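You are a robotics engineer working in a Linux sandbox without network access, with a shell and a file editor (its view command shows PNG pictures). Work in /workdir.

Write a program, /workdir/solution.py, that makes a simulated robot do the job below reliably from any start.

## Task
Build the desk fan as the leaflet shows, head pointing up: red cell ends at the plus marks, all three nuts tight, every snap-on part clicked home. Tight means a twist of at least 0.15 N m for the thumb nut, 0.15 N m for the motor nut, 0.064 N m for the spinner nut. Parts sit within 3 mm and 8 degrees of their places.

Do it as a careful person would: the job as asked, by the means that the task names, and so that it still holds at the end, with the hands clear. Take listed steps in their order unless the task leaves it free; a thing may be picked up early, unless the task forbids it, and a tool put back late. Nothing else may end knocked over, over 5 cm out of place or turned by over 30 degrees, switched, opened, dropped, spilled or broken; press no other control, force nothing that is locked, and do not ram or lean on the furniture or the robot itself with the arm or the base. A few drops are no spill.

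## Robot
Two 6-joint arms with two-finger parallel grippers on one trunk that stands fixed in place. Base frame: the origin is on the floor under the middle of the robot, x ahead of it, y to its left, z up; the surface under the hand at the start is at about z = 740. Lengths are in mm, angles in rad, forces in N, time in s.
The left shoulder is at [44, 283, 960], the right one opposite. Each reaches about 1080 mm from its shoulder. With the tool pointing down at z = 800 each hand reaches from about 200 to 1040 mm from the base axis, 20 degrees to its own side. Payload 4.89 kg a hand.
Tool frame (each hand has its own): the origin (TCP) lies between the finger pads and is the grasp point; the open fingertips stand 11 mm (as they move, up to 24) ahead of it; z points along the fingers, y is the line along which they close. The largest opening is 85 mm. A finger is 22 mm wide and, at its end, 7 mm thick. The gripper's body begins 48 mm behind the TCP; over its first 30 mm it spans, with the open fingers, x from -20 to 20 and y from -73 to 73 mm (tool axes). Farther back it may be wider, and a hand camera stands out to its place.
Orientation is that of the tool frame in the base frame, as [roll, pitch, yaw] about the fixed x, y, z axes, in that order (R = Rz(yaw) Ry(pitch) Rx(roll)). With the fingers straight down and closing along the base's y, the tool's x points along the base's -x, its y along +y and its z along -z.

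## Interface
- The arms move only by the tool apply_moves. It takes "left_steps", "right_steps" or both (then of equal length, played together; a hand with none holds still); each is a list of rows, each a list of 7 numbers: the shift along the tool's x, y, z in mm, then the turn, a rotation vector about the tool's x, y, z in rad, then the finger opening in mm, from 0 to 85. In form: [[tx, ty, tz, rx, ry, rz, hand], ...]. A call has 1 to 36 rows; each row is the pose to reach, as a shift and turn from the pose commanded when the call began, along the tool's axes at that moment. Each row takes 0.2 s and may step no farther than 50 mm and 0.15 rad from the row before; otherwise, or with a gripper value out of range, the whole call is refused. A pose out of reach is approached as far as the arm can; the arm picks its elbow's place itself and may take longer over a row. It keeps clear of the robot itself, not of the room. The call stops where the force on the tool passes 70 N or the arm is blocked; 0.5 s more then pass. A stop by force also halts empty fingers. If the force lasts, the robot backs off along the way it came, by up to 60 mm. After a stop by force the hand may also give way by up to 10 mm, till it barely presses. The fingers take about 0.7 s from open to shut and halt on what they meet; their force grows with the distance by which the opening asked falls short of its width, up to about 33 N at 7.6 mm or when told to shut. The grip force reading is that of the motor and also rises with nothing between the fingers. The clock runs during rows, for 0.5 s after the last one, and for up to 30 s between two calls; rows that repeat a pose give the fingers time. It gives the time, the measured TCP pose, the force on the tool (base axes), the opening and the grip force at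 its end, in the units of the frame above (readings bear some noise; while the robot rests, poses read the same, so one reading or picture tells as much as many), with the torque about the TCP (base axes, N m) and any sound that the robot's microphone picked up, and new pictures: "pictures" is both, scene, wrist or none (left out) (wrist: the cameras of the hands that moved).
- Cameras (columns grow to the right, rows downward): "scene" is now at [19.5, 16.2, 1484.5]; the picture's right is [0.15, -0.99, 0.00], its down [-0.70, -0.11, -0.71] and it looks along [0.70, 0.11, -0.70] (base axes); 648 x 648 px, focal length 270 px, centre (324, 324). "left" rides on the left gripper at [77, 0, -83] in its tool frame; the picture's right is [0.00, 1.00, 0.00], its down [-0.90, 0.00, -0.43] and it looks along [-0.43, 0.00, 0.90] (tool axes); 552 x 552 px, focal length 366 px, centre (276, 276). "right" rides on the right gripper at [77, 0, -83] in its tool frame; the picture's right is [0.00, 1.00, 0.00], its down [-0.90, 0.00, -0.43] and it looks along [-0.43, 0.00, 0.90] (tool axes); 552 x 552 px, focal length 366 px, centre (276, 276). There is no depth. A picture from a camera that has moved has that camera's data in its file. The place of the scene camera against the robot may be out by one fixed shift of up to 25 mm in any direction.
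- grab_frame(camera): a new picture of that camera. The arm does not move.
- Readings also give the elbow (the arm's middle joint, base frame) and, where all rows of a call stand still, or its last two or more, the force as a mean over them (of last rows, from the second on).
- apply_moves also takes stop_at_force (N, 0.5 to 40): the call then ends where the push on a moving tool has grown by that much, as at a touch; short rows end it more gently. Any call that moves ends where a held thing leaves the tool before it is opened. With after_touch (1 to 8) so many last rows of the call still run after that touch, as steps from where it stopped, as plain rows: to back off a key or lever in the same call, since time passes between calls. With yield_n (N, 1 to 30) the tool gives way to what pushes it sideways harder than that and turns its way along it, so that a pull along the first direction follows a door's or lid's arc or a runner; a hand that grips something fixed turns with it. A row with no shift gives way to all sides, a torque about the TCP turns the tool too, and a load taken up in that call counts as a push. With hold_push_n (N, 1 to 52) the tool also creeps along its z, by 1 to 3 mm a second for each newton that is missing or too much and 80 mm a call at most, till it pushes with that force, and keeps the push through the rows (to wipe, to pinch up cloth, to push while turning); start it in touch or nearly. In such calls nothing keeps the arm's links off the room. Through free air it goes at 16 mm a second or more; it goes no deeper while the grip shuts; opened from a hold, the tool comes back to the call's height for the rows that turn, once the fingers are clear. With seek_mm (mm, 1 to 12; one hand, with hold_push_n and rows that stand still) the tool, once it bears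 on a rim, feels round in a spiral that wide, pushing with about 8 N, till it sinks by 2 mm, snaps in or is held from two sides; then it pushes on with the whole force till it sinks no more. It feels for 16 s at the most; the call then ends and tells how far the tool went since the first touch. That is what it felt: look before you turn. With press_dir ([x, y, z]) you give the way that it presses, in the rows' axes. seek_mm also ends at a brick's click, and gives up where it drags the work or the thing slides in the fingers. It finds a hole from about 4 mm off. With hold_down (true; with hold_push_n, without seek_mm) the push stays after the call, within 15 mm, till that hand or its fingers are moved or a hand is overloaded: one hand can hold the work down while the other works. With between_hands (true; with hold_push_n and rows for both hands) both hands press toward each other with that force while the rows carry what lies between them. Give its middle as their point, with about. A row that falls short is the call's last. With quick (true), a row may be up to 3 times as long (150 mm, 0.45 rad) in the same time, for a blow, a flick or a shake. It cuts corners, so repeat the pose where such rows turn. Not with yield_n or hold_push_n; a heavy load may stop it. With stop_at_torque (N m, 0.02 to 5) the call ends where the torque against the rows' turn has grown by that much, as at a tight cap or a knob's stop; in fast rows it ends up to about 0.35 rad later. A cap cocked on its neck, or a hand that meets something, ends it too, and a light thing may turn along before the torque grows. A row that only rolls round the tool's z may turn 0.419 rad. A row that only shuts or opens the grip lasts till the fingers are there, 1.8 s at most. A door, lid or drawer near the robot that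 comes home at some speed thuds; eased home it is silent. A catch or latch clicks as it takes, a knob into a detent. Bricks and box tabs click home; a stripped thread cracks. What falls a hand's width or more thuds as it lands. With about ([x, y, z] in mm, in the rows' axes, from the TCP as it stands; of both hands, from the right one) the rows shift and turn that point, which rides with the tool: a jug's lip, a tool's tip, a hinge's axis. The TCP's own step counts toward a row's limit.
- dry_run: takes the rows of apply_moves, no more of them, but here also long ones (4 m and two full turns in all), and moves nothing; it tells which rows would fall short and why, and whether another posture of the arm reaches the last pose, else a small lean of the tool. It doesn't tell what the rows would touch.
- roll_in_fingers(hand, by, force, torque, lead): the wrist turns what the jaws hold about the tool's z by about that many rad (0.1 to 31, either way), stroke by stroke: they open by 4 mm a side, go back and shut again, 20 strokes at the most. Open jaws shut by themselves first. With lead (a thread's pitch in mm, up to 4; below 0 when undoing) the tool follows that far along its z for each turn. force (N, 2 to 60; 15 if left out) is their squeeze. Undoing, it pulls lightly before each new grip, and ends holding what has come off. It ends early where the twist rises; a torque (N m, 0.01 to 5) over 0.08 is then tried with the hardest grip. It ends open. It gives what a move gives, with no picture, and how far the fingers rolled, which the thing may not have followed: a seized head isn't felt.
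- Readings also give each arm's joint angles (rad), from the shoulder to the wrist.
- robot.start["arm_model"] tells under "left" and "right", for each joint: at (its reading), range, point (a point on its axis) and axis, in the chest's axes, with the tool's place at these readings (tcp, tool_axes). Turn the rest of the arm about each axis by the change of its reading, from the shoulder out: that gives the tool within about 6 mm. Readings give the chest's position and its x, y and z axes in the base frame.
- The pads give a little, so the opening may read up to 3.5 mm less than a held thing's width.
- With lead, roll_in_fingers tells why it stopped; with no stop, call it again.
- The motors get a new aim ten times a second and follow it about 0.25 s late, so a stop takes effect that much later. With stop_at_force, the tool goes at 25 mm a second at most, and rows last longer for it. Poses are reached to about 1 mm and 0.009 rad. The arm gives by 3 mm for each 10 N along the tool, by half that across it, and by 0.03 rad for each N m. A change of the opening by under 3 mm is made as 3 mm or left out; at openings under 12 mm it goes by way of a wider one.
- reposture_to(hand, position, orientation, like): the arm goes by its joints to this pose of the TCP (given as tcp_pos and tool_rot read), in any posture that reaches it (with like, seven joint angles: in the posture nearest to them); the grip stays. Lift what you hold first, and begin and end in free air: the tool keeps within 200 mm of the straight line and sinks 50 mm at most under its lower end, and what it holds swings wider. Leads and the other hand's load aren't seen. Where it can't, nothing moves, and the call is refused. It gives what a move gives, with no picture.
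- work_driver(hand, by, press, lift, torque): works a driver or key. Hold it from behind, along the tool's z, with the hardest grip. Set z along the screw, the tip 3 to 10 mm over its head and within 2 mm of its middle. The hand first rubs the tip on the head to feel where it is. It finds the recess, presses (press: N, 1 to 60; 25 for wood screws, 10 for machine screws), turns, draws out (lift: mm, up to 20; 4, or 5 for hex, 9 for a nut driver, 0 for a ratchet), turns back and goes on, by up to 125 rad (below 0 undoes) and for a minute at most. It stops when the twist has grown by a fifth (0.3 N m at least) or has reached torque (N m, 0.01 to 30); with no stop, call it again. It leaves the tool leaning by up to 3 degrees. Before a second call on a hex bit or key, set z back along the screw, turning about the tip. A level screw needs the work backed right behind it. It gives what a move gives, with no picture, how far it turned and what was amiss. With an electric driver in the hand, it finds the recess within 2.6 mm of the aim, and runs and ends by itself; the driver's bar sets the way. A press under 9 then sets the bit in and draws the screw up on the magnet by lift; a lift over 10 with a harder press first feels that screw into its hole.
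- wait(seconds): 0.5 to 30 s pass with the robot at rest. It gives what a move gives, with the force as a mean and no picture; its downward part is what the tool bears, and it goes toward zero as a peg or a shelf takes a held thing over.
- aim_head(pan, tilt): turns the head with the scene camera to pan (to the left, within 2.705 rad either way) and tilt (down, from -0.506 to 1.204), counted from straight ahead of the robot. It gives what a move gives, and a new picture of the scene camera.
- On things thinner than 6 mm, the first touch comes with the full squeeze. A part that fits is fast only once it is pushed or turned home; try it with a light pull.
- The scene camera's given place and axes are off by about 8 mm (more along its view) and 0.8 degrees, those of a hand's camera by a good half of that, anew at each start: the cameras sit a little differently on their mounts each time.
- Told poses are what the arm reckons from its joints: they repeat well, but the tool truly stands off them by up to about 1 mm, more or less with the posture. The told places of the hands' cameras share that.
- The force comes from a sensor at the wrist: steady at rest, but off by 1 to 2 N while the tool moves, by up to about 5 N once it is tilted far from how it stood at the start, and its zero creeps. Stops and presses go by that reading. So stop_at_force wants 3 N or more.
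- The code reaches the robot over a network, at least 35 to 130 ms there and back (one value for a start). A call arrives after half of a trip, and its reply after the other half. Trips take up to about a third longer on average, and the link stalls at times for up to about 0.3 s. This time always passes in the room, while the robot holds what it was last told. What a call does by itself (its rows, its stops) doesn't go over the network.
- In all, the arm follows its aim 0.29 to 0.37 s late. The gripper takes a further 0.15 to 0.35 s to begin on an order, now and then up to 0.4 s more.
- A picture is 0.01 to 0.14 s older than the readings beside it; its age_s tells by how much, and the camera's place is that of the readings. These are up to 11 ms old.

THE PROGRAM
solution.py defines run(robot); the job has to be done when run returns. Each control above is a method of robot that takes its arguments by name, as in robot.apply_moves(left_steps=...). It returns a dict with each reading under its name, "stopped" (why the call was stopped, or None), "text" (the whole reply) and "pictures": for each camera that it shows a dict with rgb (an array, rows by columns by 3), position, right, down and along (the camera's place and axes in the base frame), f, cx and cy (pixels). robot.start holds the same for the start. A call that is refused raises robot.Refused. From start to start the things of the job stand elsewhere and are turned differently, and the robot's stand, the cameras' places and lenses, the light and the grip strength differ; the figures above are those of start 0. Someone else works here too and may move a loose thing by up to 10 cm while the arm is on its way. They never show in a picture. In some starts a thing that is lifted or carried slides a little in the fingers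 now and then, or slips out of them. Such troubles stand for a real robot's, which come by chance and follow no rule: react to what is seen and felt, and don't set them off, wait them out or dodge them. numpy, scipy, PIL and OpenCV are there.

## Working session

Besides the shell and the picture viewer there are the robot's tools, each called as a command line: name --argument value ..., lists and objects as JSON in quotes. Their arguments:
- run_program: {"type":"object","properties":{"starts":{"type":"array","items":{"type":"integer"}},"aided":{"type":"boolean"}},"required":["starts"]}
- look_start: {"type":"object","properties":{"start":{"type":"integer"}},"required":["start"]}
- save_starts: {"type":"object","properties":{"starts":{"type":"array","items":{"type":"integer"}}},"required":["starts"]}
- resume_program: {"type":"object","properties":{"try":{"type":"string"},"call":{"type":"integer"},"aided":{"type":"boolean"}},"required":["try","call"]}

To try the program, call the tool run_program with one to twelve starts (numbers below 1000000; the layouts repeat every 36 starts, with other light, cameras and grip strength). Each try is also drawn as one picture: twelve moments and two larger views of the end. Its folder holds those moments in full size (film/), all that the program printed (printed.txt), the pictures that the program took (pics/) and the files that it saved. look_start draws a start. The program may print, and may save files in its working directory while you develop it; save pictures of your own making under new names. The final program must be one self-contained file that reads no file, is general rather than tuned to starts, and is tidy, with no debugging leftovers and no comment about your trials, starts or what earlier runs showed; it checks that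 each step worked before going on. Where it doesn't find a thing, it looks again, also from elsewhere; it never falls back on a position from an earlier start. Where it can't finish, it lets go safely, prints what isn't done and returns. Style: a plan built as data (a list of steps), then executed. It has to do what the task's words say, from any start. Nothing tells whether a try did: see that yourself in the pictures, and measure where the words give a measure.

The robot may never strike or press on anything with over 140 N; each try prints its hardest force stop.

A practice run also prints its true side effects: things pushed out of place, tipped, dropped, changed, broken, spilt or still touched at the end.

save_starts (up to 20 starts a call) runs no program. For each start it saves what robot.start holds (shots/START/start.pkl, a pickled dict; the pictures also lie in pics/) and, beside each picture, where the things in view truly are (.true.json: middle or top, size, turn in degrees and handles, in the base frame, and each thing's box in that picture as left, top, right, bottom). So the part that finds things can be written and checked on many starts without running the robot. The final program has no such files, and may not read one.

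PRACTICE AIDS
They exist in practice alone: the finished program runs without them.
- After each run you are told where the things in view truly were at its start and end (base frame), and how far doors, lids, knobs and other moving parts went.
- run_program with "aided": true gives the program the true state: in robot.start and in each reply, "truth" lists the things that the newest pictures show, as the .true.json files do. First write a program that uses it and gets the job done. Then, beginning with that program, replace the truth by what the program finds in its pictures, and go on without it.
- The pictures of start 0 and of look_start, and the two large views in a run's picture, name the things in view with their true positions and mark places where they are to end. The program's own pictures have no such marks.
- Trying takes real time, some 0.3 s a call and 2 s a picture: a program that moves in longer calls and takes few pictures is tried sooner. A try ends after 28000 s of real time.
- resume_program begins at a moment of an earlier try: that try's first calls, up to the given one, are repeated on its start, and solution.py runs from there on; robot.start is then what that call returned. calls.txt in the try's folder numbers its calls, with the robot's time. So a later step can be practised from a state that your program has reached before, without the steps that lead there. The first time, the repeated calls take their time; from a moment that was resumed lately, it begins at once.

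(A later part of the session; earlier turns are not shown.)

```bash
cd /workdir && cat src/a_geom.py src/b_shapes.py
```

```text
"""Builds the desk fan of the leaflet with two arms, by model-based vision and touch."""
import copy
import math
from dataclasses import dataclass, field

import cv2
import numpy as np
from scipy import ndimage
from scipy.spatial.transform import Rotation

TABLE_Z = 740.0
HANDS = ("left", "right")
UP = np.array([0.0, 0.0, 1.0])


# --------------------------------------------------------------------------- frames

def frame(position=(0, 0, 0), rotation=None):
    """A 4 x 4 pose."""
    pose = np.eye(4)
    pose[:3, 3] = position
    if rotation is not None:
        pose[:3, :3] = rotation
    return pose


def rot(vector):
    return cv2.Rodrigues(np.asarray(vector, float))[0]


def rotvec(matrix):
    return Rotation.from_matrix(matrix[:3, :3]).as_rotvec()


def upright(x=0.0, y=0.0, z=0.0, yaw=0.0):
    return frame((x, y, z), rot((0, 0, yaw)))


def turned(x=0.0, y=0.0, z=0.0):
    return frame(rotation=rot((x, y, z)))


def inv(pose):
    return frame(-pose[:3, :3].T @ pose[:3, 3], pose[:3, :3].T)


def apply(pose, points):
    return np.asarray(points, float) @ pose[:3, :3].T + pose[:3, 3]


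def shifted(pose, by):
    """The pose moved along the axes of the frame that it is given in."""
    return frame(pose[:3, 3] + by, pose[:3, :3])


def nudged(pose, step):
    """The pose moved and turned about its own origin, along the outer frame's axes."""
    return frame(pose[:3, 3] + step[:3], rot(step[3:]) @ pose[:3, :3])


def yaw_of(pose):
    return math.atan2(pose[1, 0], pose[0, 0])


def tilt_of(pose):
    return math.acos(np.clip(pose[2, 2], -1, 1))


def wrap(angle, period=2 * math.pi):
    return (angle + period / 2) % period - period / 2


def unit(vector):
    return np.asarray(vector, float) / np.linalg.norm(vector)


def gap(a, b):
    """Distance and angle between two poses."""
    return np.linalg.norm(a[:3, 3] - b[:3, 3]), np.linalg.norm(rotvec(inv(a) @ b))


# --------------------------------------------------------------------------- shapes

class Shape:
    """A thing's sharp edges and round outlines, for fitting, and its solids, for hiding and clearance."""

    def __init__(self, laid=None):
        self.laid = np.eye(4) if laid is None else laid
        self.unlaid = inv(self.laid)
        self.points, self.tangents = np.zeros((0, 3)), np.zeros((0, 3))
        self.outlines = np.zeros((0, 4))
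        self.tubes, self.boxes = np.zeros((0, 6)), np.zeros((0, 6))

    def _edge(self, points, tangents):
        self.points = np.vstack([self.points, points])
        self.tangents = np.vstack([self.tangents, tangents])
        return self

    def circle(self, r, z, x=0.0, y=0.0, n=48, span=(0.0, 2 * math.pi)):
        a = span[0] + (np.arange(n) + 0.5) / n * (span[1] - span[0])
        return self._edge(np.c_[x + r * np.cos(a), y + r * np.sin(a), np.full(n, z)],
                          np.c_[-np.sin(a), np.cos(a), np.zeros(n)])

    def line(self, a, b, n=8):
        a, b = np.array(a, float), np.array(b, float)
        t = (np.arange(n)[:, None] + 1.0) / (n + 1)
        return self._edge(a + t * (b - a), np.tile(unit(b - a), (n, 1)))

    def rect(self, x0, x1, y0, y1, z, nx=8, ny=8):
        for y in (y0, y1):
            self.line((x0, y, z), (x1, y, z), nx)
        for x in (x0, x1):
            self.line((x, y0, z), (x, y1, z), ny)
        return self

    def outline(self, r, z0, z1, x=0.0, y=0.0, n=6):
        """The two sides of an upright cylinder, which depend on where it is seen from."""
        z = z0 + (np.arange(n) + 1.0) / (n + 1) * (z1 - z0)
        self.outlines = np.vstack([self.outlines, np.c_[np.full(n, x), np.full(n, y), z, np.full(n, r)]])
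        return self

    def tube(self, r_in, r_out, z0, z1, x=0.0, y=0.0):
        self.tubes = np.vstack([self.tubes, [x, y, r_in, r_out, z0, z1]])
        return self

    def box(self, x0, x1, y0, y1, z0, z1):
        self.boxes = np.vstack([self.boxes, [min(x0, x1), min(y0, y1), z0, max(x0, x1), max(y0, y1), z1]])
        return self

    def edges(self, eye):
        """Edge points and their directions as seen from the eye (all in the thing's own frame)."""
        eye = apply(self.unlaid, eye)
        points, tangents = [self.points], [self.tangents]
        if len(self.outlines):
            centre, r = self.outlines[:, :3], self.outlines[:, 3]
            towards = eye[:2] - centre[:, :2]
            heading = np.arctan2(towards[:, 1], towards[:, 0])
            spread = np.arccos(np.clip(r / np.maximum(np.hypot(*towards.T), 1e-6), 0, 1))
            for a in (heading + spread, heading - spread):
                points.append(centre + np.c_[r * np.cos(a), r * np.sin(a), 0 * a])
                tangents.append(np.tile(UP, (len(a), 1)))
        return apply(self.laid, np.vstack(points)), np.vstack(tangents) @ self.laid[:3, :3].T

    def hides(self, points, eye, grow):
        """Which points the solids, grown by so much, hide from the eye."""
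        points = apply(self.unlaid, points)
        ray = apply(self.unlaid, eye) - points
        ray[np.abs(ray) < 1e-9] = 1e-9
        hidden = np.zeros(len(points), bool)
        if len(self.boxes):
            a = (self.boxes[:, None, :3] - grow - points) / ray
            b = (self.boxes[:, None, 3:] + grow - points) / ray
            enter, leave = np.minimum(a, b).max(2), np.maximum(a, b).min(2)
            hidden |= (np.maximum(enter, 0) < np.minimum(leave, 1)).any(0)
        if len(self.tubes):
            x, y, r_in, r_out, z0, z1 = self.tubes.T[:, :, None]
            px, py = points[:, 0] - x, points[:, 1] - y
            flat = ray[:, 0] ** 2 + ray[:, 1] ** 2
            nearest = -(px * ray[:, 0] + py * ray[:, 1]) / flat
            miss = px ** 2 + py ** 2 - nearest ** 2 * flat
            outer = np.sqrt(np.maximum((r_out + grow) ** 2 - miss, 0) / flat)
            bore = np.where(r_in > 0, np.maximum(r_in - grow, 0), 0)
            inner = np.sqrt(np.maximum(bore ** 2 - miss, 0) / flat)
            a, b = (z0 - grow - points[:, 2]) / ray[:, 2], (z1 + grow - points[:, 2]) / ray[:, 2]
            enter = np.maximum(np.maximum(np.minimum(a, b), nearest - outer), 0)
            leave = np.minimum(np.minimum(np.maximum(a, b), nearest + outer), 1)
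            hidden |= ((enter < leave) & ((enter < nearest - inner) | (leave > nearest + inner))).any(0)
        return hidden

    def distance(self, points):
        """How far each point is from the solids; negative inside."""
        points = apply(self.unlaid, points)
        best = np.full(len(points), np.inf)
        if len(self.boxes):
            q = np.maximum(self.boxes[:, None, :3] - points, points - self.boxes[:, None, 3:])
            best = np.minimum(best, (np.linalg.norm(np.maximum(q, 0), axis=2) + np.minimum(q.max(2), 0)).min(0))
        if len(self.tubes):
            x, y, r_in, r_out, z0, z1 = self.tubes.T[:, :, None]
            r = np.hypot(points[:, 0] - x, points[:, 1] - y)
            a = np.maximum(np.where(r_in > 0, r_in - r, -np.inf), r - r_out)
            b = np.maximum(z0 - points[:, 2], points[:, 2] - z1)
            outside = np.hypot(np.maximum(a, 0), np.maximum(b, 0))
            best = np.minimum(best, (outside + np.minimum(np.maximum(a, b), 0)).min(0))
        return best


# Each part's frame stands in the middle of its underside, z up. In the base's frame the ballast
# lies towards +y and the knob towards -y.

SIDES = (1, -1)


def base_shape():
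    s = Shape().tube(67, 70, 0, 29.6).tube(0, 70, 0, 6).tube(0, 9.7, 0, 47.1).tube(0, 4, 0, 65)
    s.circle(70, 29.6, n=90).circle(68.1, 29.6, n=90).circle(70, 2.2, n=60)
    s.outline(9.65, 8, 47).outline(3.95, 47, 62).circle(9.65, 47.1, n=24)
    s.circle(18.85, 13.5, 0, 42).tube(16.6, 18.85, 0, 13.5, 0, 42)
    s.rect(-23.3, 23.3, -58.4, -27.5, 10.2)
    for g in SIDES:
        s.rect(g * 37 - 11.7, g * 37 + 11.7, -35.3, 35.3, 12.7, 5, 14)
        s.box(g * 25.3, g * 27.3, -35.3, 35.3, 0, 12.7).box(g * 46.7, g * 48.7, -35.3, 35.3, 0, 12.7)
        for a in SIDES:
            for b in SIDES:
                s.line((g * 37 + a * 1.1, 24 + b, 6), (g * 37 + a * 1.1, 24 + 6 * b, 6), 3)
                s.line((g * 37 + b, 24 + a * 1.1, 6), (g * 37 + 6 * b, 24 + a * 1.1, 6), 3)
    return s


def ballast_shape():
    s = Shape().tube(0, 16, 0, 19).tube(0, 15, 0, 20)
    return s.circle(15, 20).circle(16, 19).outline(16, 0, 19).circle(16, 0.8, n=24)


def cell_shape():
    """It lies along x, the red end towards +x."""
    s = Shape(frame((0, 0, 9), rot((0, math.pi / 2, 0)))).tube(0, 9.1, -32.3, 32.3)
    return s.circle(8.9, -32.2, n=24).circle(8.9, 32.2, n=24).circle(9.1, 23.3, n=24).outline(9.15, -32, 32, n=16)


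def board_shape():
    s = Shape().box(-20, 20, -12, 12, 0, 1.4).tube(0, 7.5, 0, 11.3).tube(0, 3, 0, 31).box(-18, -12, -2, 8, 0, 6.5)
    s.rect(-20.1, 20.1, -12.05, 12.05, 1.3, 12, 8).rect(-18, -12, -2, 8, 6.5, 3, 4)
    return s.circle(7.5, 11.3, n=24).outline(7.5, 2, 11, n=4).outline(2.95, 13, 30, n=8).circle(2.2, 31, n=10)


def deck_shape():
    s = Shape().tube(10.7, 69.5, 4, 7).tube(64, 66.5, 0, 4).tube(10.7, 21.9, 4, 16)
    s.circle(69.5, 7, n=90).circle(10.67, 16).circle(21.9, 16).circle(5.36, 7, 0, -43, n=24)
    for g in SIDES:
        s.box(-12, 12, g * 15.5, g * 18.5, 16, 20.5)
    return s


def knob_shape():
    """Its mark points towards -y."""
    s = Shape().tube(0, 12, 0, 12.6).tube(0, 11, 0, 13.7)
    s.circle(11.05, 13.7, n=32).circle(12, 12.6, n=32).circle(12, 0.2, n=32).outline(12, 0, 9)
    return s.rect(-1.3, 1.3, -11, -1, 13.7, 1, 8)


def yoke_shape():
    s = Shape().box(-94, 94, -14.8, 14.8, 0, 7.4).circle(4.8, 7.4, n=20)
    for g in SIDES:
        s.line((-78, g * 14.8, 7.4), (78, g * 14.8, 7.4), 24).box(g * 78, g * 94, -16.5, 16.5, 0, 71)
        s.line((g * 94, -10.5, 71), (g * 94, 10.5, 71), 6).line((g * 78, -10.5, 71), (g * 78, 10.5, 71), 6)
        for e in SIDES:
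            s.box(g * 78, g * 94, e * 10.5, e * 17, 71, 80.3).box(g * 78, g * 94, e * 12, e * 17, 71, 81.8)
            s.box(g * 78, g * 94, e * 17, e * 20, 71, 79)
            s.line((g * 78, e * 12, 81.8), (g * 94, e * 12, 81.8), 5)
            s.line((g * 81, e * 17, 81.8), (g * 91, e * 17, 81.8), 4)
            for x in (78.1, 94):
                s.line((g * x, e * 16.5, 8), (g * x, e * 16.5, 67), 10)
                s.line((g * x, e * 12, 81.8), (g * x, e * 20, 81.8), 3)
    return s


def thumb_nut_shape():
    s = Shape().tube(4.3, 14.7, 5.5, 16.1).tube(4.3, 8.8, 0, 5.5)
    return s.circle(14.7, 16.1).circle(4.33, 16.1, n=20).circle(14.7, 5.5).outline(14.8, 5.5, 16)


def lug(s, side, bottom, top):
    s.box(-9, 9, side * 74, side * 91, bottom, top).circle(3.42, top, 0, side * 83.15, n=16)
    s.line((-9, side * 91.1, top), (9, side * 91.1, top), 6)
    for e in SIDES:
        s.line((e * 9, side * 75, top), (e * 9, side * 91, top), 6)


def motor_guard_shape():
    s = Shape().tube(72.2, 75.1, 32.4, 58).tube(17, 19.8, 0, 24.2).tube(0, 27, 0, 3)
    s.circle(75.15, 58, n=90).circle(72.2, 32.4, n=60).circle(19.85, 24.2, n=32).circle(17.75, 24.2, n=32)
    s.circle(27, 3.1, n=32)
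    for r0, r1, z0, z1 in ((27, 42, 0, 7), (42, 55, 6, 15), (55, 66, 14, 24), (66, 73, 23, 32)):
        s.tube(r0, r1, z0, z1)
    for g in SIDES:
        lug(s, g, 50, 58)
        s.box(g * 74, g * 93.3, -10.1, 10.1, 37.5, 48.2).line((g * 93.3, -10, 48.2), (g * 93.3, 10, 48.2), 6)
        for e in SIDES:
            s.line((g * 78, e * 10.1, 48.2), (g * 93, e * 10.1, 48.2), 5)
    return s


def cap_shape():
    s = Shape().box(-7.5, 7.5, -20.2, 20.2, 9, 15.7)
    s.rect(-7.75, 7.75, -20.4, 20.4, 15.9, 5, 14).rect(-7.75, 7.75, -20.4, 20.4, 8.8, 5, 14)
    for g in SIDES:
        s.box(-4.6, 4.6, g * 17.5, g * 20.6, 0, 9).line((-4.6, g * 20.6, 0), (4.6, g * 20.6, 0), 4)
        for e in SIDES:
            s.line((e * 4.6, g * 20.6, 0), (e * 4.6, g * 20.6, 8), 3)
    return s


def motor_shape():
    """Its flats face along y."""
    half, x = math.asin(12 / 16), math.sqrt(16 ** 2 - 12 ** 2)
    s = Shape().box(-x, x, -12, 12, 0, 29.8).box(-13.8, 13.8, -8, 8, 0, 29.8).box(-15.5, 15.5, -4, 4, 0, 29.8)
    s.tube(0, 5, 0, 33.6).tube(0, 3, 0, 67.8).circle(5, 33.6, n=16).outline(3, 37, 66, n=12).circle(2.2, 67.8, n=10)
    for z in (29.8, 4.7):
        for g in SIDES:
            middle = 0 if g > 0 else math.pi
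            s.circle(16, z, n=10, span=(middle - half, middle + half)).line((-x, g * 12.05, z), (x, g * 12.05, z))
    return s


def motor_nut_shape():
    s = Shape().tube(9, 24.1, 14.3, 16.8).tube(20.5, 24.3, 0, 14.3)
    return s.circle(24.1, 16.8).circle(9.05, 16.8, n=32).circle(24.45, 0).outline(24.5, 0, 14)


BLADE = np.array([(15.6, -6.9, 1.9), (33.7, -16.2, 1.9), (47.3, -18.6, 1.9), (59.3, -11.3, 1.9), (65.1, 2.6, 3.8),
                  (65.3, 15.1, 6.7), (61.8, 25.7, 9.2), (55.8, 33.7, 11.3), (47.3, 37.4, 13.5), (39.3, 32.1, 13.4),
                  (31.1, 20.6, 13.4), (21.4, 11.0, 13.4), (15.4, 7.2, 13.4)])


def rotor_shape():
    s = Shape().tube(3.4, 14, 0, 21.6).tube(14, 66, 0, 1.9).circle(14, 21.6, n=32).circle(3.45, 21.6, n=16)
    for k in range(5):
        corners = BLADE @ rot((0, 0, k * 2 * math.pi / 5)).T
        for a, b in zip(corners, corners[1:]):
            s.line(a, b, 2)
    return s


def spinner_nut_shape():
    s = Shape().tube(0, 12.6, 0, 11.8).tube(0, 9, 0, 14.8).tube(0, 4, 0, 16.5)
    return s.circle(12.7, 11.8, n=40).circle(12.7, 0, n=40).outline(12.8, 0, 12)


def domed_guard_shape():
    s = Shape().tube(72, 75.1, 4.1, 15.7).tube(69.5, 71.7, 0, 4.1).tube(15.4, 18.4, 29, 37.3).tube(0, 22, 26, 29.1)
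    s.circle(75.1, 15.7, n=90).circle(75.1, 4.1, n=90).circle(22, 29.1, n=32)
    s.circle(18.43, 37.3, n=32).circle(15.4, 37.3, n=32).circle(15.4, 29.3, n=32)
    for r0, r1, z0, z1 in ((22, 45, 24, 28), (45, 60, 19, 24), (60, 70, 14, 18)):
        s.tube(r0, r1, z0, z1)
    for g in SIDES:
        lug(s, g, 4.1, 7.9)
    return s


def rivet_shape():
    s = Shape().tube(0, 6.5, 10.7, 20.7).tube(0, 2.75, 0, 10.7)
    return s.circle(6.47, 20.7, n=24).circle(6.47, 10.7, n=24).outline(6.47, 10.7, 20.7).outline(2.75, 1, 10)


def plug_shape():
    s = Shape().tube(0, 19.1, 8.5, 15.2).tube(0, 17.6, 8.5, 16.8).tube(0, 15, 0, 8.5)
    s.circle(11.1, 16.8, n=32).circle(17.6, 16.8).circle(19.1, 15.2).circle(19.1, 8.55)
    return s.outline(19.1, 8.5, 15.2, n=3).circle(14.9, 0.5)


def tip_of(opening):
    """How far the fingertips stand ahead of the TCP."""
    return math.sqrt(57.49 ** 2 - (opening / 2 - 5.5) ** 2) - 33.0


def finger_shape(opening):
    """The gripper in the tool frame, as its own camera sees it."""
    tip, s = tip_of(opening), Shape().box(-25, 25, -45, 45, -140, -48)
    for g in SIDES:
        inner, outer = g * (opening / 2 + 0.1), g * (opening / 2 + 6.75)
        s.box(-11, 11, inner, outer, tip - 37.3, tip - 2).box(-9, 9, inner, outer, tip - 3, tip)
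        s.box(-7, 7, inner, outer + g * 6, tip - 45, tip - 5)
        s.box(-19, 19, inner + g * 1.5, outer + g * 8, tip - 80, tip - 39)
        s.box(-14, 14, outer, outer + g * 26, tip - 90, tip - 44)
    return s


def pad_shape(opening):
    """The edges of the finger pads that stand out in the hand's picture."""
    tip, s = tip_of(opening), Shape()
    for g in SIDES:
        inner, outer = g * (opening / 2 + 0.1), g * (opening / 2 + 6.75)
        s.line((-11, inner, tip - 37), (-11, inner, tip - 5), 12).line((-6, inner, tip), (6, inner, tip), 6)
        s.line((10.4, inner, tip - 2.4), (10.4, outer, tip - 2.4), 5)
        s.line((11, inner + g * 1.4, tip - 37.3), (11, outer, tip - 37.3), 4)
        s.line((11, outer, tip - 37), (11, outer, tip - 5), 12)
    return s
```

```bash
cd /workdir && cat src/c_fit.py && cat dev/xb.py && cat dev/build.sh && ls dev runs shots start0 start0/pics
```

```text
# --------------------------------------------------------------------------- fitting shapes to pictures

class View:
    """One picture of a hand's camera, with the places of the camera and the tool."""

    def __init__(self, picture, tool, opening, correction, held=None):
        self.rgb, self.f = np.asarray(picture["rgb"], np.uint8), float(picture["f"])
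        self.centre = np.array([picture["cx"], picture["cy"]], float) - 0.5
        axes = np.array([picture["right"], picture["down"], picture["along"]], float).T
        self.told = frame(picture["position"], Rotation.from_matrix(axes).as_matrix())
        self.tool, self.opening, self.correction = tool, opening, correction
        self.riders = [(finger_shape(opening), np.eye(4))] + ([held] if held else [])
        self.cache = {}

    @property
    def pose(self):
        return self.told @ self.correction

    @property
    def eye(self):
        return self.pose[:3, 3]

    def from_tool(self, riders=1):
        """The same picture, placed in the tool frame."""
        view = copy.copy(self)
        view.told, view.tool, view.riders = inv(self.tool) @ self.told, np.eye(4), self.riders[:riders]
        return view

    def project(self, points):
        q = apply(inv(self.pose), points)
        return self.centre + self.f * q[..., :2] / np.maximum(q[..., 2:], 1.0)

    def shows(self, points, blockers=(), border=6):
        """Which points lie in the picture and not behind the fingers, their load or a blocker."""
        pixels = self.project(points)
        seen = (pixels > border).all(1) & (pixels < np.array(self.rgb.shape[1::-1]) - 1 - border).all(1)
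        for shape, pose, grow in [(s, self.tool @ p, 1.2) for s, p in self.riders] + [(*b, -0.2) for b in blockers]:
            back = inv(pose)
            seen[seen] = ~shape.hides(apply(back, points[seen]), apply(back, self.eye), grow)
        return seen

    def cached(self, name, make):
        if name not in self.cache:
            self.cache[name] = make()
        return self.cache[name]

    @property
    def smooth(self):
        """The picture with its dark tones lifted and its grain smoothed."""
        def make():
            lifted = 255 * ((self.rgb.astype(np.float32) + 12) / 267) ** 0.75
            return cv2.GaussianBlur(lifted, (0, 0), 0.7)
        return self.cached("smooth", make)

    @property
    def edge_maps(self):
        """For eight directions, how clear an edge across that direction lies at or beside each pixel (0 to 1)."""
        def make():
            gx, gy = (cv2.Sobel(self.smooth, cv2.CV_32F, *d, scale=1 / 8) for d in ((1, 0), (0, 1)))
            xx, xy, yy = (cv2.blur((a * b).sum(2), (3, 3)) for a, b in ((gx, gx), (gx, gy), (gy, gy)))
            maps = []
            for a in np.arange(8) * math.pi / 8:
                power = np.sqrt(np.maximum((xx - yy) * math.cos(2 * a) + 2 * xy * math.sin(2 * a), 0))
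                power = power * (power ** 2 / (xx + yy + 1e-3))
                maps.append(cv2.GaussianBlur(power / (power + 6), (0, 0), 0.6))
            return np.array(maps)
        return self.cached("edges", make)


def visible_edges(view, shape, pose, blockers):
    """The shape's edge points that the view shows, and the direction across each edge in the picture."""
    eye = apply(inv(pose), view.eye)
    points, tangents = shape.edges(eye)
    keep = ~shape.hides(points, eye, -0.25)
    keep[keep] = view.shows(apply(pose, points[keep]), blockers)
    points, tangents = points[keep], tangents[keep]
    along = view.project(apply(pose, points + 0.2 * tangents)) - view.project(apply(pose, points))
    length = np.linalg.norm(along, axis=1)
    keep = length > 0.03
    return points[keep], tangents[keep], along[keep][:, ::-1] * [-1, 1] / length[keep, None]


def edge_offsets(view, pixels, normals, reach):
    """How far along each normal the nearest clear edge lies, in pixels, and a weight for it."""
    steps = np.arange(-reach - 1, reach + 1.01, 0.25)
    across = pixels[:, None] + steps[:, None] * normals[:, None]
    profile = 0
    for side in (-1, 0, 1):
        at = (across + side * normals[:, None, ::-1] * [1, -1]).astype(np.float32)
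        profile = profile + cv2.remap(view.smooth, at[..., 0], at[..., 1], cv2.INTER_CUBIC) / 3
    slope, steps = np.linalg.norm(profile[:, 4:] - profile[:, :-4], axis=2), steps[2:-2]
    middle = slope[:, 1:-1]
    peak = (middle >= slope[:, :-2]) & (middle > slope[:, 2:]) & (middle > 4)
    merit = np.where(peak, np.sqrt(middle) * np.exp(-0.5 * (steps[1:-1] / (0.6 * reach)) ** 2), 0)
    row, k = np.arange(len(pixels)), merit.argmax(1) + 1
    a, b, c = slope[row, k - 1], slope[row, k], slope[row, k + 1]
    offset = steps[k] + 0.25 * np.clip(0.5 * (a - c) / np.minimum(a - 2 * b + c, -1e-6), -1, 1)
    return offset, np.where(merit.max(1) > 0, np.minimum(b / 20, 1), 0)


@dataclass
class Match:
    """Points of a shape's edges, paired with the edges that a view shows."""
    view: View
    points: np.ndarray
    normals: np.ndarray
    pixels: np.ndarray
    weights: np.ndarray

    def linear(self, pose):
        """The misses in pixels, and how they change with a step of the thing and of the camera."""
        world, camera = apply(pose, self.points), self.view.pose
        q = apply(inv(camera), world)
        miss = ((self.view.project(world) - self.pixels) * self.normals).sum(1)
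        pull = self.view.f / q[:, 2:] * np.c_[self.normals, -(self.normals * q[:, :2]).sum(1) / q[:, 2]]
        outer = pull @ camera[:3, :3].T
        return miss, np.c_[outer, np.cross(world - pose[:3, 3], outer)], -np.c_[pull, np.cross(q, pull)]


def match_edges(view, shape, pose, reach, blockers=()):
    points, _, normals = visible_edges(view, shape, pose, blockers)
    pixels = view.project(apply(pose, points))
    offset, weights = edge_offsets(view, pixels, normals, reach) if len(points) else (np.zeros(0), np.zeros(0))
    return Match(view, points, normals, pixels + offset[:, None] * normals, weights)


@dataclass
class Fit:
    pose: np.ndarray
    share: float        # of the edge points in sight, the share that lies on a clear edge
    count: int          # edge points in sight
    spread: np.ndarray  # how uncertain each of the six steps is


def refine(shape, pose, views, leeway, blockers=(), reaches=(4, 3, 2, 1.5, 1.5), expected=None):
    """Draws the shape onto the edges in the views. leeway: how far it may be off, in mm and rad."""
    expected = pose if expected is None else expected
    stiffness = np.diag(1 / np.maximum(leeway, 1e-5) ** 2)
    for reach in reaches:
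        matches = [match_edges(view, shape, pose, reach, blockers) for view in views]
        clear = np.concatenate([m.weights for m in matches])
        for _ in range(3):
            miss, slope, _ = (np.concatenate(part) for part in zip(*(m.linear(pose) for m in matches)))
            weight = clear / (1 + (miss / (0.25 * reach)) ** 2) * min(4, 200 / max(len(miss), 1))
            off = np.r_[pose[:3, 3] - expected[:3, 3], rotvec(pose[:3, :3] @ expected[:3, :3].T)]
            normal = slope.T @ (slope * weight[:, None]) + stiffness
            pose = nudged(pose, -np.linalg.solve(normal, slope.T @ (weight * miss) + stiffness @ off))
    share = float(np.mean((np.abs(miss) < 0.8) * np.minimum(2 * clear, 1))) if len(miss) else 0.0
    return Fit(pose, share, len(miss), np.sqrt(np.diag(np.linalg.inv(normal))))


def edge_scores(shape, poses, views, blockers=(), seen_at=None):
    """How well the shape's edges lie on the pictures' edges at each of these poses (0 to 1)."""
    total, count = np.zeros(len(poses)), 0
    for view in views:
        points, tangents, _ = visible_edges(view, shape, poses[len(poses) // 2] if seen_at is None else seen_at,
                                            blockers)
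        thin = max(1, len(points) // 130)
        points, tangents = points[::thin], tangents[::thin]
        to_camera = (inv(view.pose) @ poses).astype(np.float32)
        turn = to_camera[:, :3, :3].transpose(0, 2, 1)
        q, t = points.astype(np.float32) @ turn + to_camera[:, None, :3, 3], tangents.astype(np.float32) @ turn
        flat = q[..., :2] / q[..., 2:]
        along = t[..., :2] - flat * t[..., 2:]
        direction = np.rint(np.arctan2(along[..., 0], -along[..., 1]) * (8 / math.pi)).astype(int) % 8
        pixel = np.rint(view.centre + view.f * flat).astype(int)
        pixel = np.clip(pixel, 0, np.array(view.rgb.shape[1::-1]) - 1)
        total += view.edge_maps[direction, pixel[..., 1], pixel[..., 0]].sum(1)
        count += len(points)
    return total / max(count, 1)


def ladder(half, step):
    n = int(math.ceil(half / step))
    return np.arange(-n, n + 1) * step


def pose_grid(pose, xs=(0,), ys=(0,), zs=(0,), turns=((0, 0, 0),)):
    """The pose under every pairing of these shifts and turns, along the outer frame's axes."""
    shifts = np.stack(np.meshgrid(xs, ys, zs), -1).reshape(-1, 3)
    poses = np.repeat([nudged(pose, np.r_[0, 0, 0, t]) for t in turns], len(shifts), axis=0)
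    poses[:, :3, 3] += np.tile(shifts, (len(turns), 1))
    return poses


def about_z(angles):
    return [(0, 0, a) for a in angles]


def search(shape, poses, views, leeway, blockers=(), tries=3, expected=None):
    """Refines the few best and distinct poses of a grid and gives the best fit."""
    scores, fits = edge_scores(shape, poses, views, blockers, expected), []
    probe = shape.edges(np.array([0, 0, 1e3]))[0][::7]
    for _ in range(tries):
        start = poses[scores.argmax()]
        fits.append(refine(shape, start, views, leeway, blockers, (3, 2, 1.5, 1.5)))
        apart = np.abs(probe @ (poses - start)[:, :3, :3].transpose(0, 2, 1) + (poses - start)[:, None, :3, 3])
        scores = np.where(apart.max((1, 2)) < 1.6, -1, scores)
        if scores.max() < 0:
            break
    return max(fits, key=lambda fit: fit.share)


def camera_from_pads(view):
    """A first correction of the camera's place, from where the finger pads appear."""
    own, shape = view.from_tool(riders=0), pad_shape(view.opening)
    shifts = pose_grid(np.eye(4), ladder(12, 0.7), ladder(12, 0.7), ladder(24, 1.0))
    shifts[:, :3, 3] = shifts[:, :3, 3] @ own.pose[:3, :3].T
    fit = search(shape, shifts, [own], [20, 20, 20, 0.015, 0.015, 0.015], tries=6)
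    return inv(own.told) @ inv(fit.pose) @ own.pose, fit.share


def camera_from_turns(views, shape, poses):
    """The camera's correction that lets one still thing, found at these poses, and the pads agree in all views."""
    correction, pose = views[0].correction, poses[0]
    pads = [view.from_tool(riders=0) for view in views]
    for reach in (1.5, 2, 1.5, 1.5):
        matches = [match_edges(v, shape, p, reach) for v, p in zip(views, poses)]
        pad_matches = [match_edges(v, pad_shape(v.opening), np.eye(4), 2) for v in pads]
        for softness in (5, 1, 0.4, 0.4):
            normal, pull = np.diag([0, 0, 0, 1e5, 1e5, 0, 0, 0, 0, 0, 0, 0]) + 1e-6 * np.eye(12), np.zeros(12)
            for m, moves, weight in [(m, 1, 1.0) for m in matches] + [(m, 0, 0.5) for m in pad_matches]:
                miss, thing, camera = m.linear(pose if moves else np.eye(4))
                slope, weight = np.c_[thing * moves, camera], weight * m.weights / (1 + (miss / softness) ** 2)
                normal, pull = normal + slope.T @ (slope * weight[:, None]), pull + slope.T @ (weight * miss)
            step = -np.linalg.solve(normal, pull)
            pose, correction = nudged(pose, step[:6]), correction @ frame(step[6:9], rot(step[9:]))
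            for view in views + pads:
                view.correction = correction
        poses = [pose] * len(views)
    return correction, refine(shape, pose, views, np.full(6, 1e-5), reaches=(1.5,))

import sys,pickle,json; sys.path.insert(0,'/workdir/src'); sys.path.insert(0,'/workdir/dev')
from a_geom import *
np.set_printoptions(precision=2, suppress=True, linewidth=170)
a_=math.atan2(.4287,.9034)
MOUNT=frame((77,0,-83),np.array([[0,1,0],[-math.cos(a_),0,-math.sin(a_)],[-math.sin(a_),0,math.cos(a_)]]).T)
DOWN=frame(rotation=np.diag([-1.,1,-1]))
def dn(x,y,z,yaw=0): return upright(x,y,z,yaw)@DOWN
def tip(w): 
    return 11+57.15*(math.sqrt(1-((w/2-5)/57.15)**2)-math.sqrt(1-(37.5/57.15)**2))*0.93
class X:
    def __init__(s,robot):
        s.r=robot; s.last=robot.start; s.w={h:min(85,s.last[h+'_gripper_width']) for h in HANDS}; s.shots=[]
        for h in HANDS:
            if s.last[h+'_gripper_force']>5: s.w[h]=0
    def pose(s,h): return frame(s.last[h+'_tcp_pos'],Rotation.from_euler('xyz',s.last[h+'_tool_rot']).as_matrix())
    def rows(s,h,T,step=45,rstep=.14):
        d=inv(s.pose(h))@T; t=d[:3,3]; r=rotvec(d)
        n=max(1,int(np.ceil(max(np.linalg.norm(t)/step,np.linalg.norm(r)/rstep))))
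        return [[*map(float,t*k/n),*map(float,r*k/n),float(s.w[h])] for k in range(1,n+1)]
    def call(s,name,**kw):
        s.last=getattr(s.r,name)(**kw); return s.last
    def go(s,h,T,w=None,step=45,fine=False,**kw):
        if w is not None: s.w[h]=w
        rows=s.rows(h,T,step)
        s.call('apply_moves',**{h+'_steps':rows[:36]},**kw)
        if s.last['stopped']: print('stopped:',s.last['stopped'],s.last[h+'_tcp_pos'],s.last[h+'_force']); return s.last
        if len(rows)>36 or (fine and gap(s.pose(h),T)[0]>.25): return s.go(h,T,step=step,**kw)
        if gap(s.pose(h),T)[0]>8: print('short',T[:3,3],s.pose(h)[:3,3],s.extra())
        return s.last
    def extra(s):
        keys=('t:','left_','right_','chest','head','left j','right j')
        return [l for l in s.last['text'].split('\n') if not l.startswith(keys)]
    def grip(s,h,w):
        s.w[h]=w; s.call('apply_moves',**{h+'_steps':[[0,0,0,0,0,0,float(w)]]*2}); return s.last[h+'_gripper_width'],s.last[h+'_gripper_force']
    def snap(s,h,name,**kw):
        r=s.r.grab_frame(camera=h); p=r['pictures'][h]; p.update(name=name,hand=h,tools={k:s.pose(k) for k in HANDS},widths={k:s.last[k+'_gripper_width'] for k in HANDS},truth=r.get('truth'),**kw); s.shots.append(p); return p
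    def campose(s,P,dist,tilt,az):
        al=np.array([math.sin(tilt)*math.cos(az),math.sin(tilt)*math.sin(az),-math.cos(tilt)]); rt=np.array([-math.sin(az),math.cos(az),0])
        return frame(np.array(P)-al*dist,np.array([rt,np.cross(al,rt),al]).T)@inv(MOUNT)
    def up(s,h,z):
        T=s.pose(h)
        if T[2,3]<z-1: s.go(h,shifted(T,(0,0,z-T[2,3])))
    def via(s,h,T,z=900,**kw):
        s.up(h,z); s.go(h,shifted(T,(0,0,max(0,z-T[2,3]))),**kw); s.go(h,T,fine=True)
    def truth(s,name,near=None):
        c=[t for t in s.last.get('truth',[]) if t['name']==name]
        if near is not None: c.sort(key=lambda t:np.linalg.norm(np.array(t['centre'][:2])-near[:2]))
        return c[0] if c else None
    def save(s): pickle.dump(s.shots,open('shots.pkl','wb'))
    def st(s,h,tag=''): print(tag,'t',s.last['t'],'p',s.last[h+'_tcp_pos'],'F',s.last[h+'_force'],'T',s.last[h+'_ft_torque'],'w',s.last[h+'_gripper_width'],s.last[h+'_gripper_force'],s.extra())
#!/bin/bash
# build.sh [extra dev file]: concatenates the sources into solution.py
cd /workdir; cat src/[a-z]_*.py > dev/fan.py; cat dev/fan.py $1 > solution.py
dev:
__pycache__
base.py
build.sh
data3.py
fan.py
m1.py
m2.py
m3.py
m4.py
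m5.py
m6.py
m7.py
meas.py
mont.py
t1.py
v1.py
v2.py
xb.py

runs:
002_start3
003_start3
004_start3
005_start3

shots:
0
1
10
11
12
13
14
15
16
17
18
19
2
3
4
5
6
7
8
9

start0:
pics

start0/pics:
000_left.json
000_left.png
000_right.json
000_right.png
000_scene.json
000_scene.png
```

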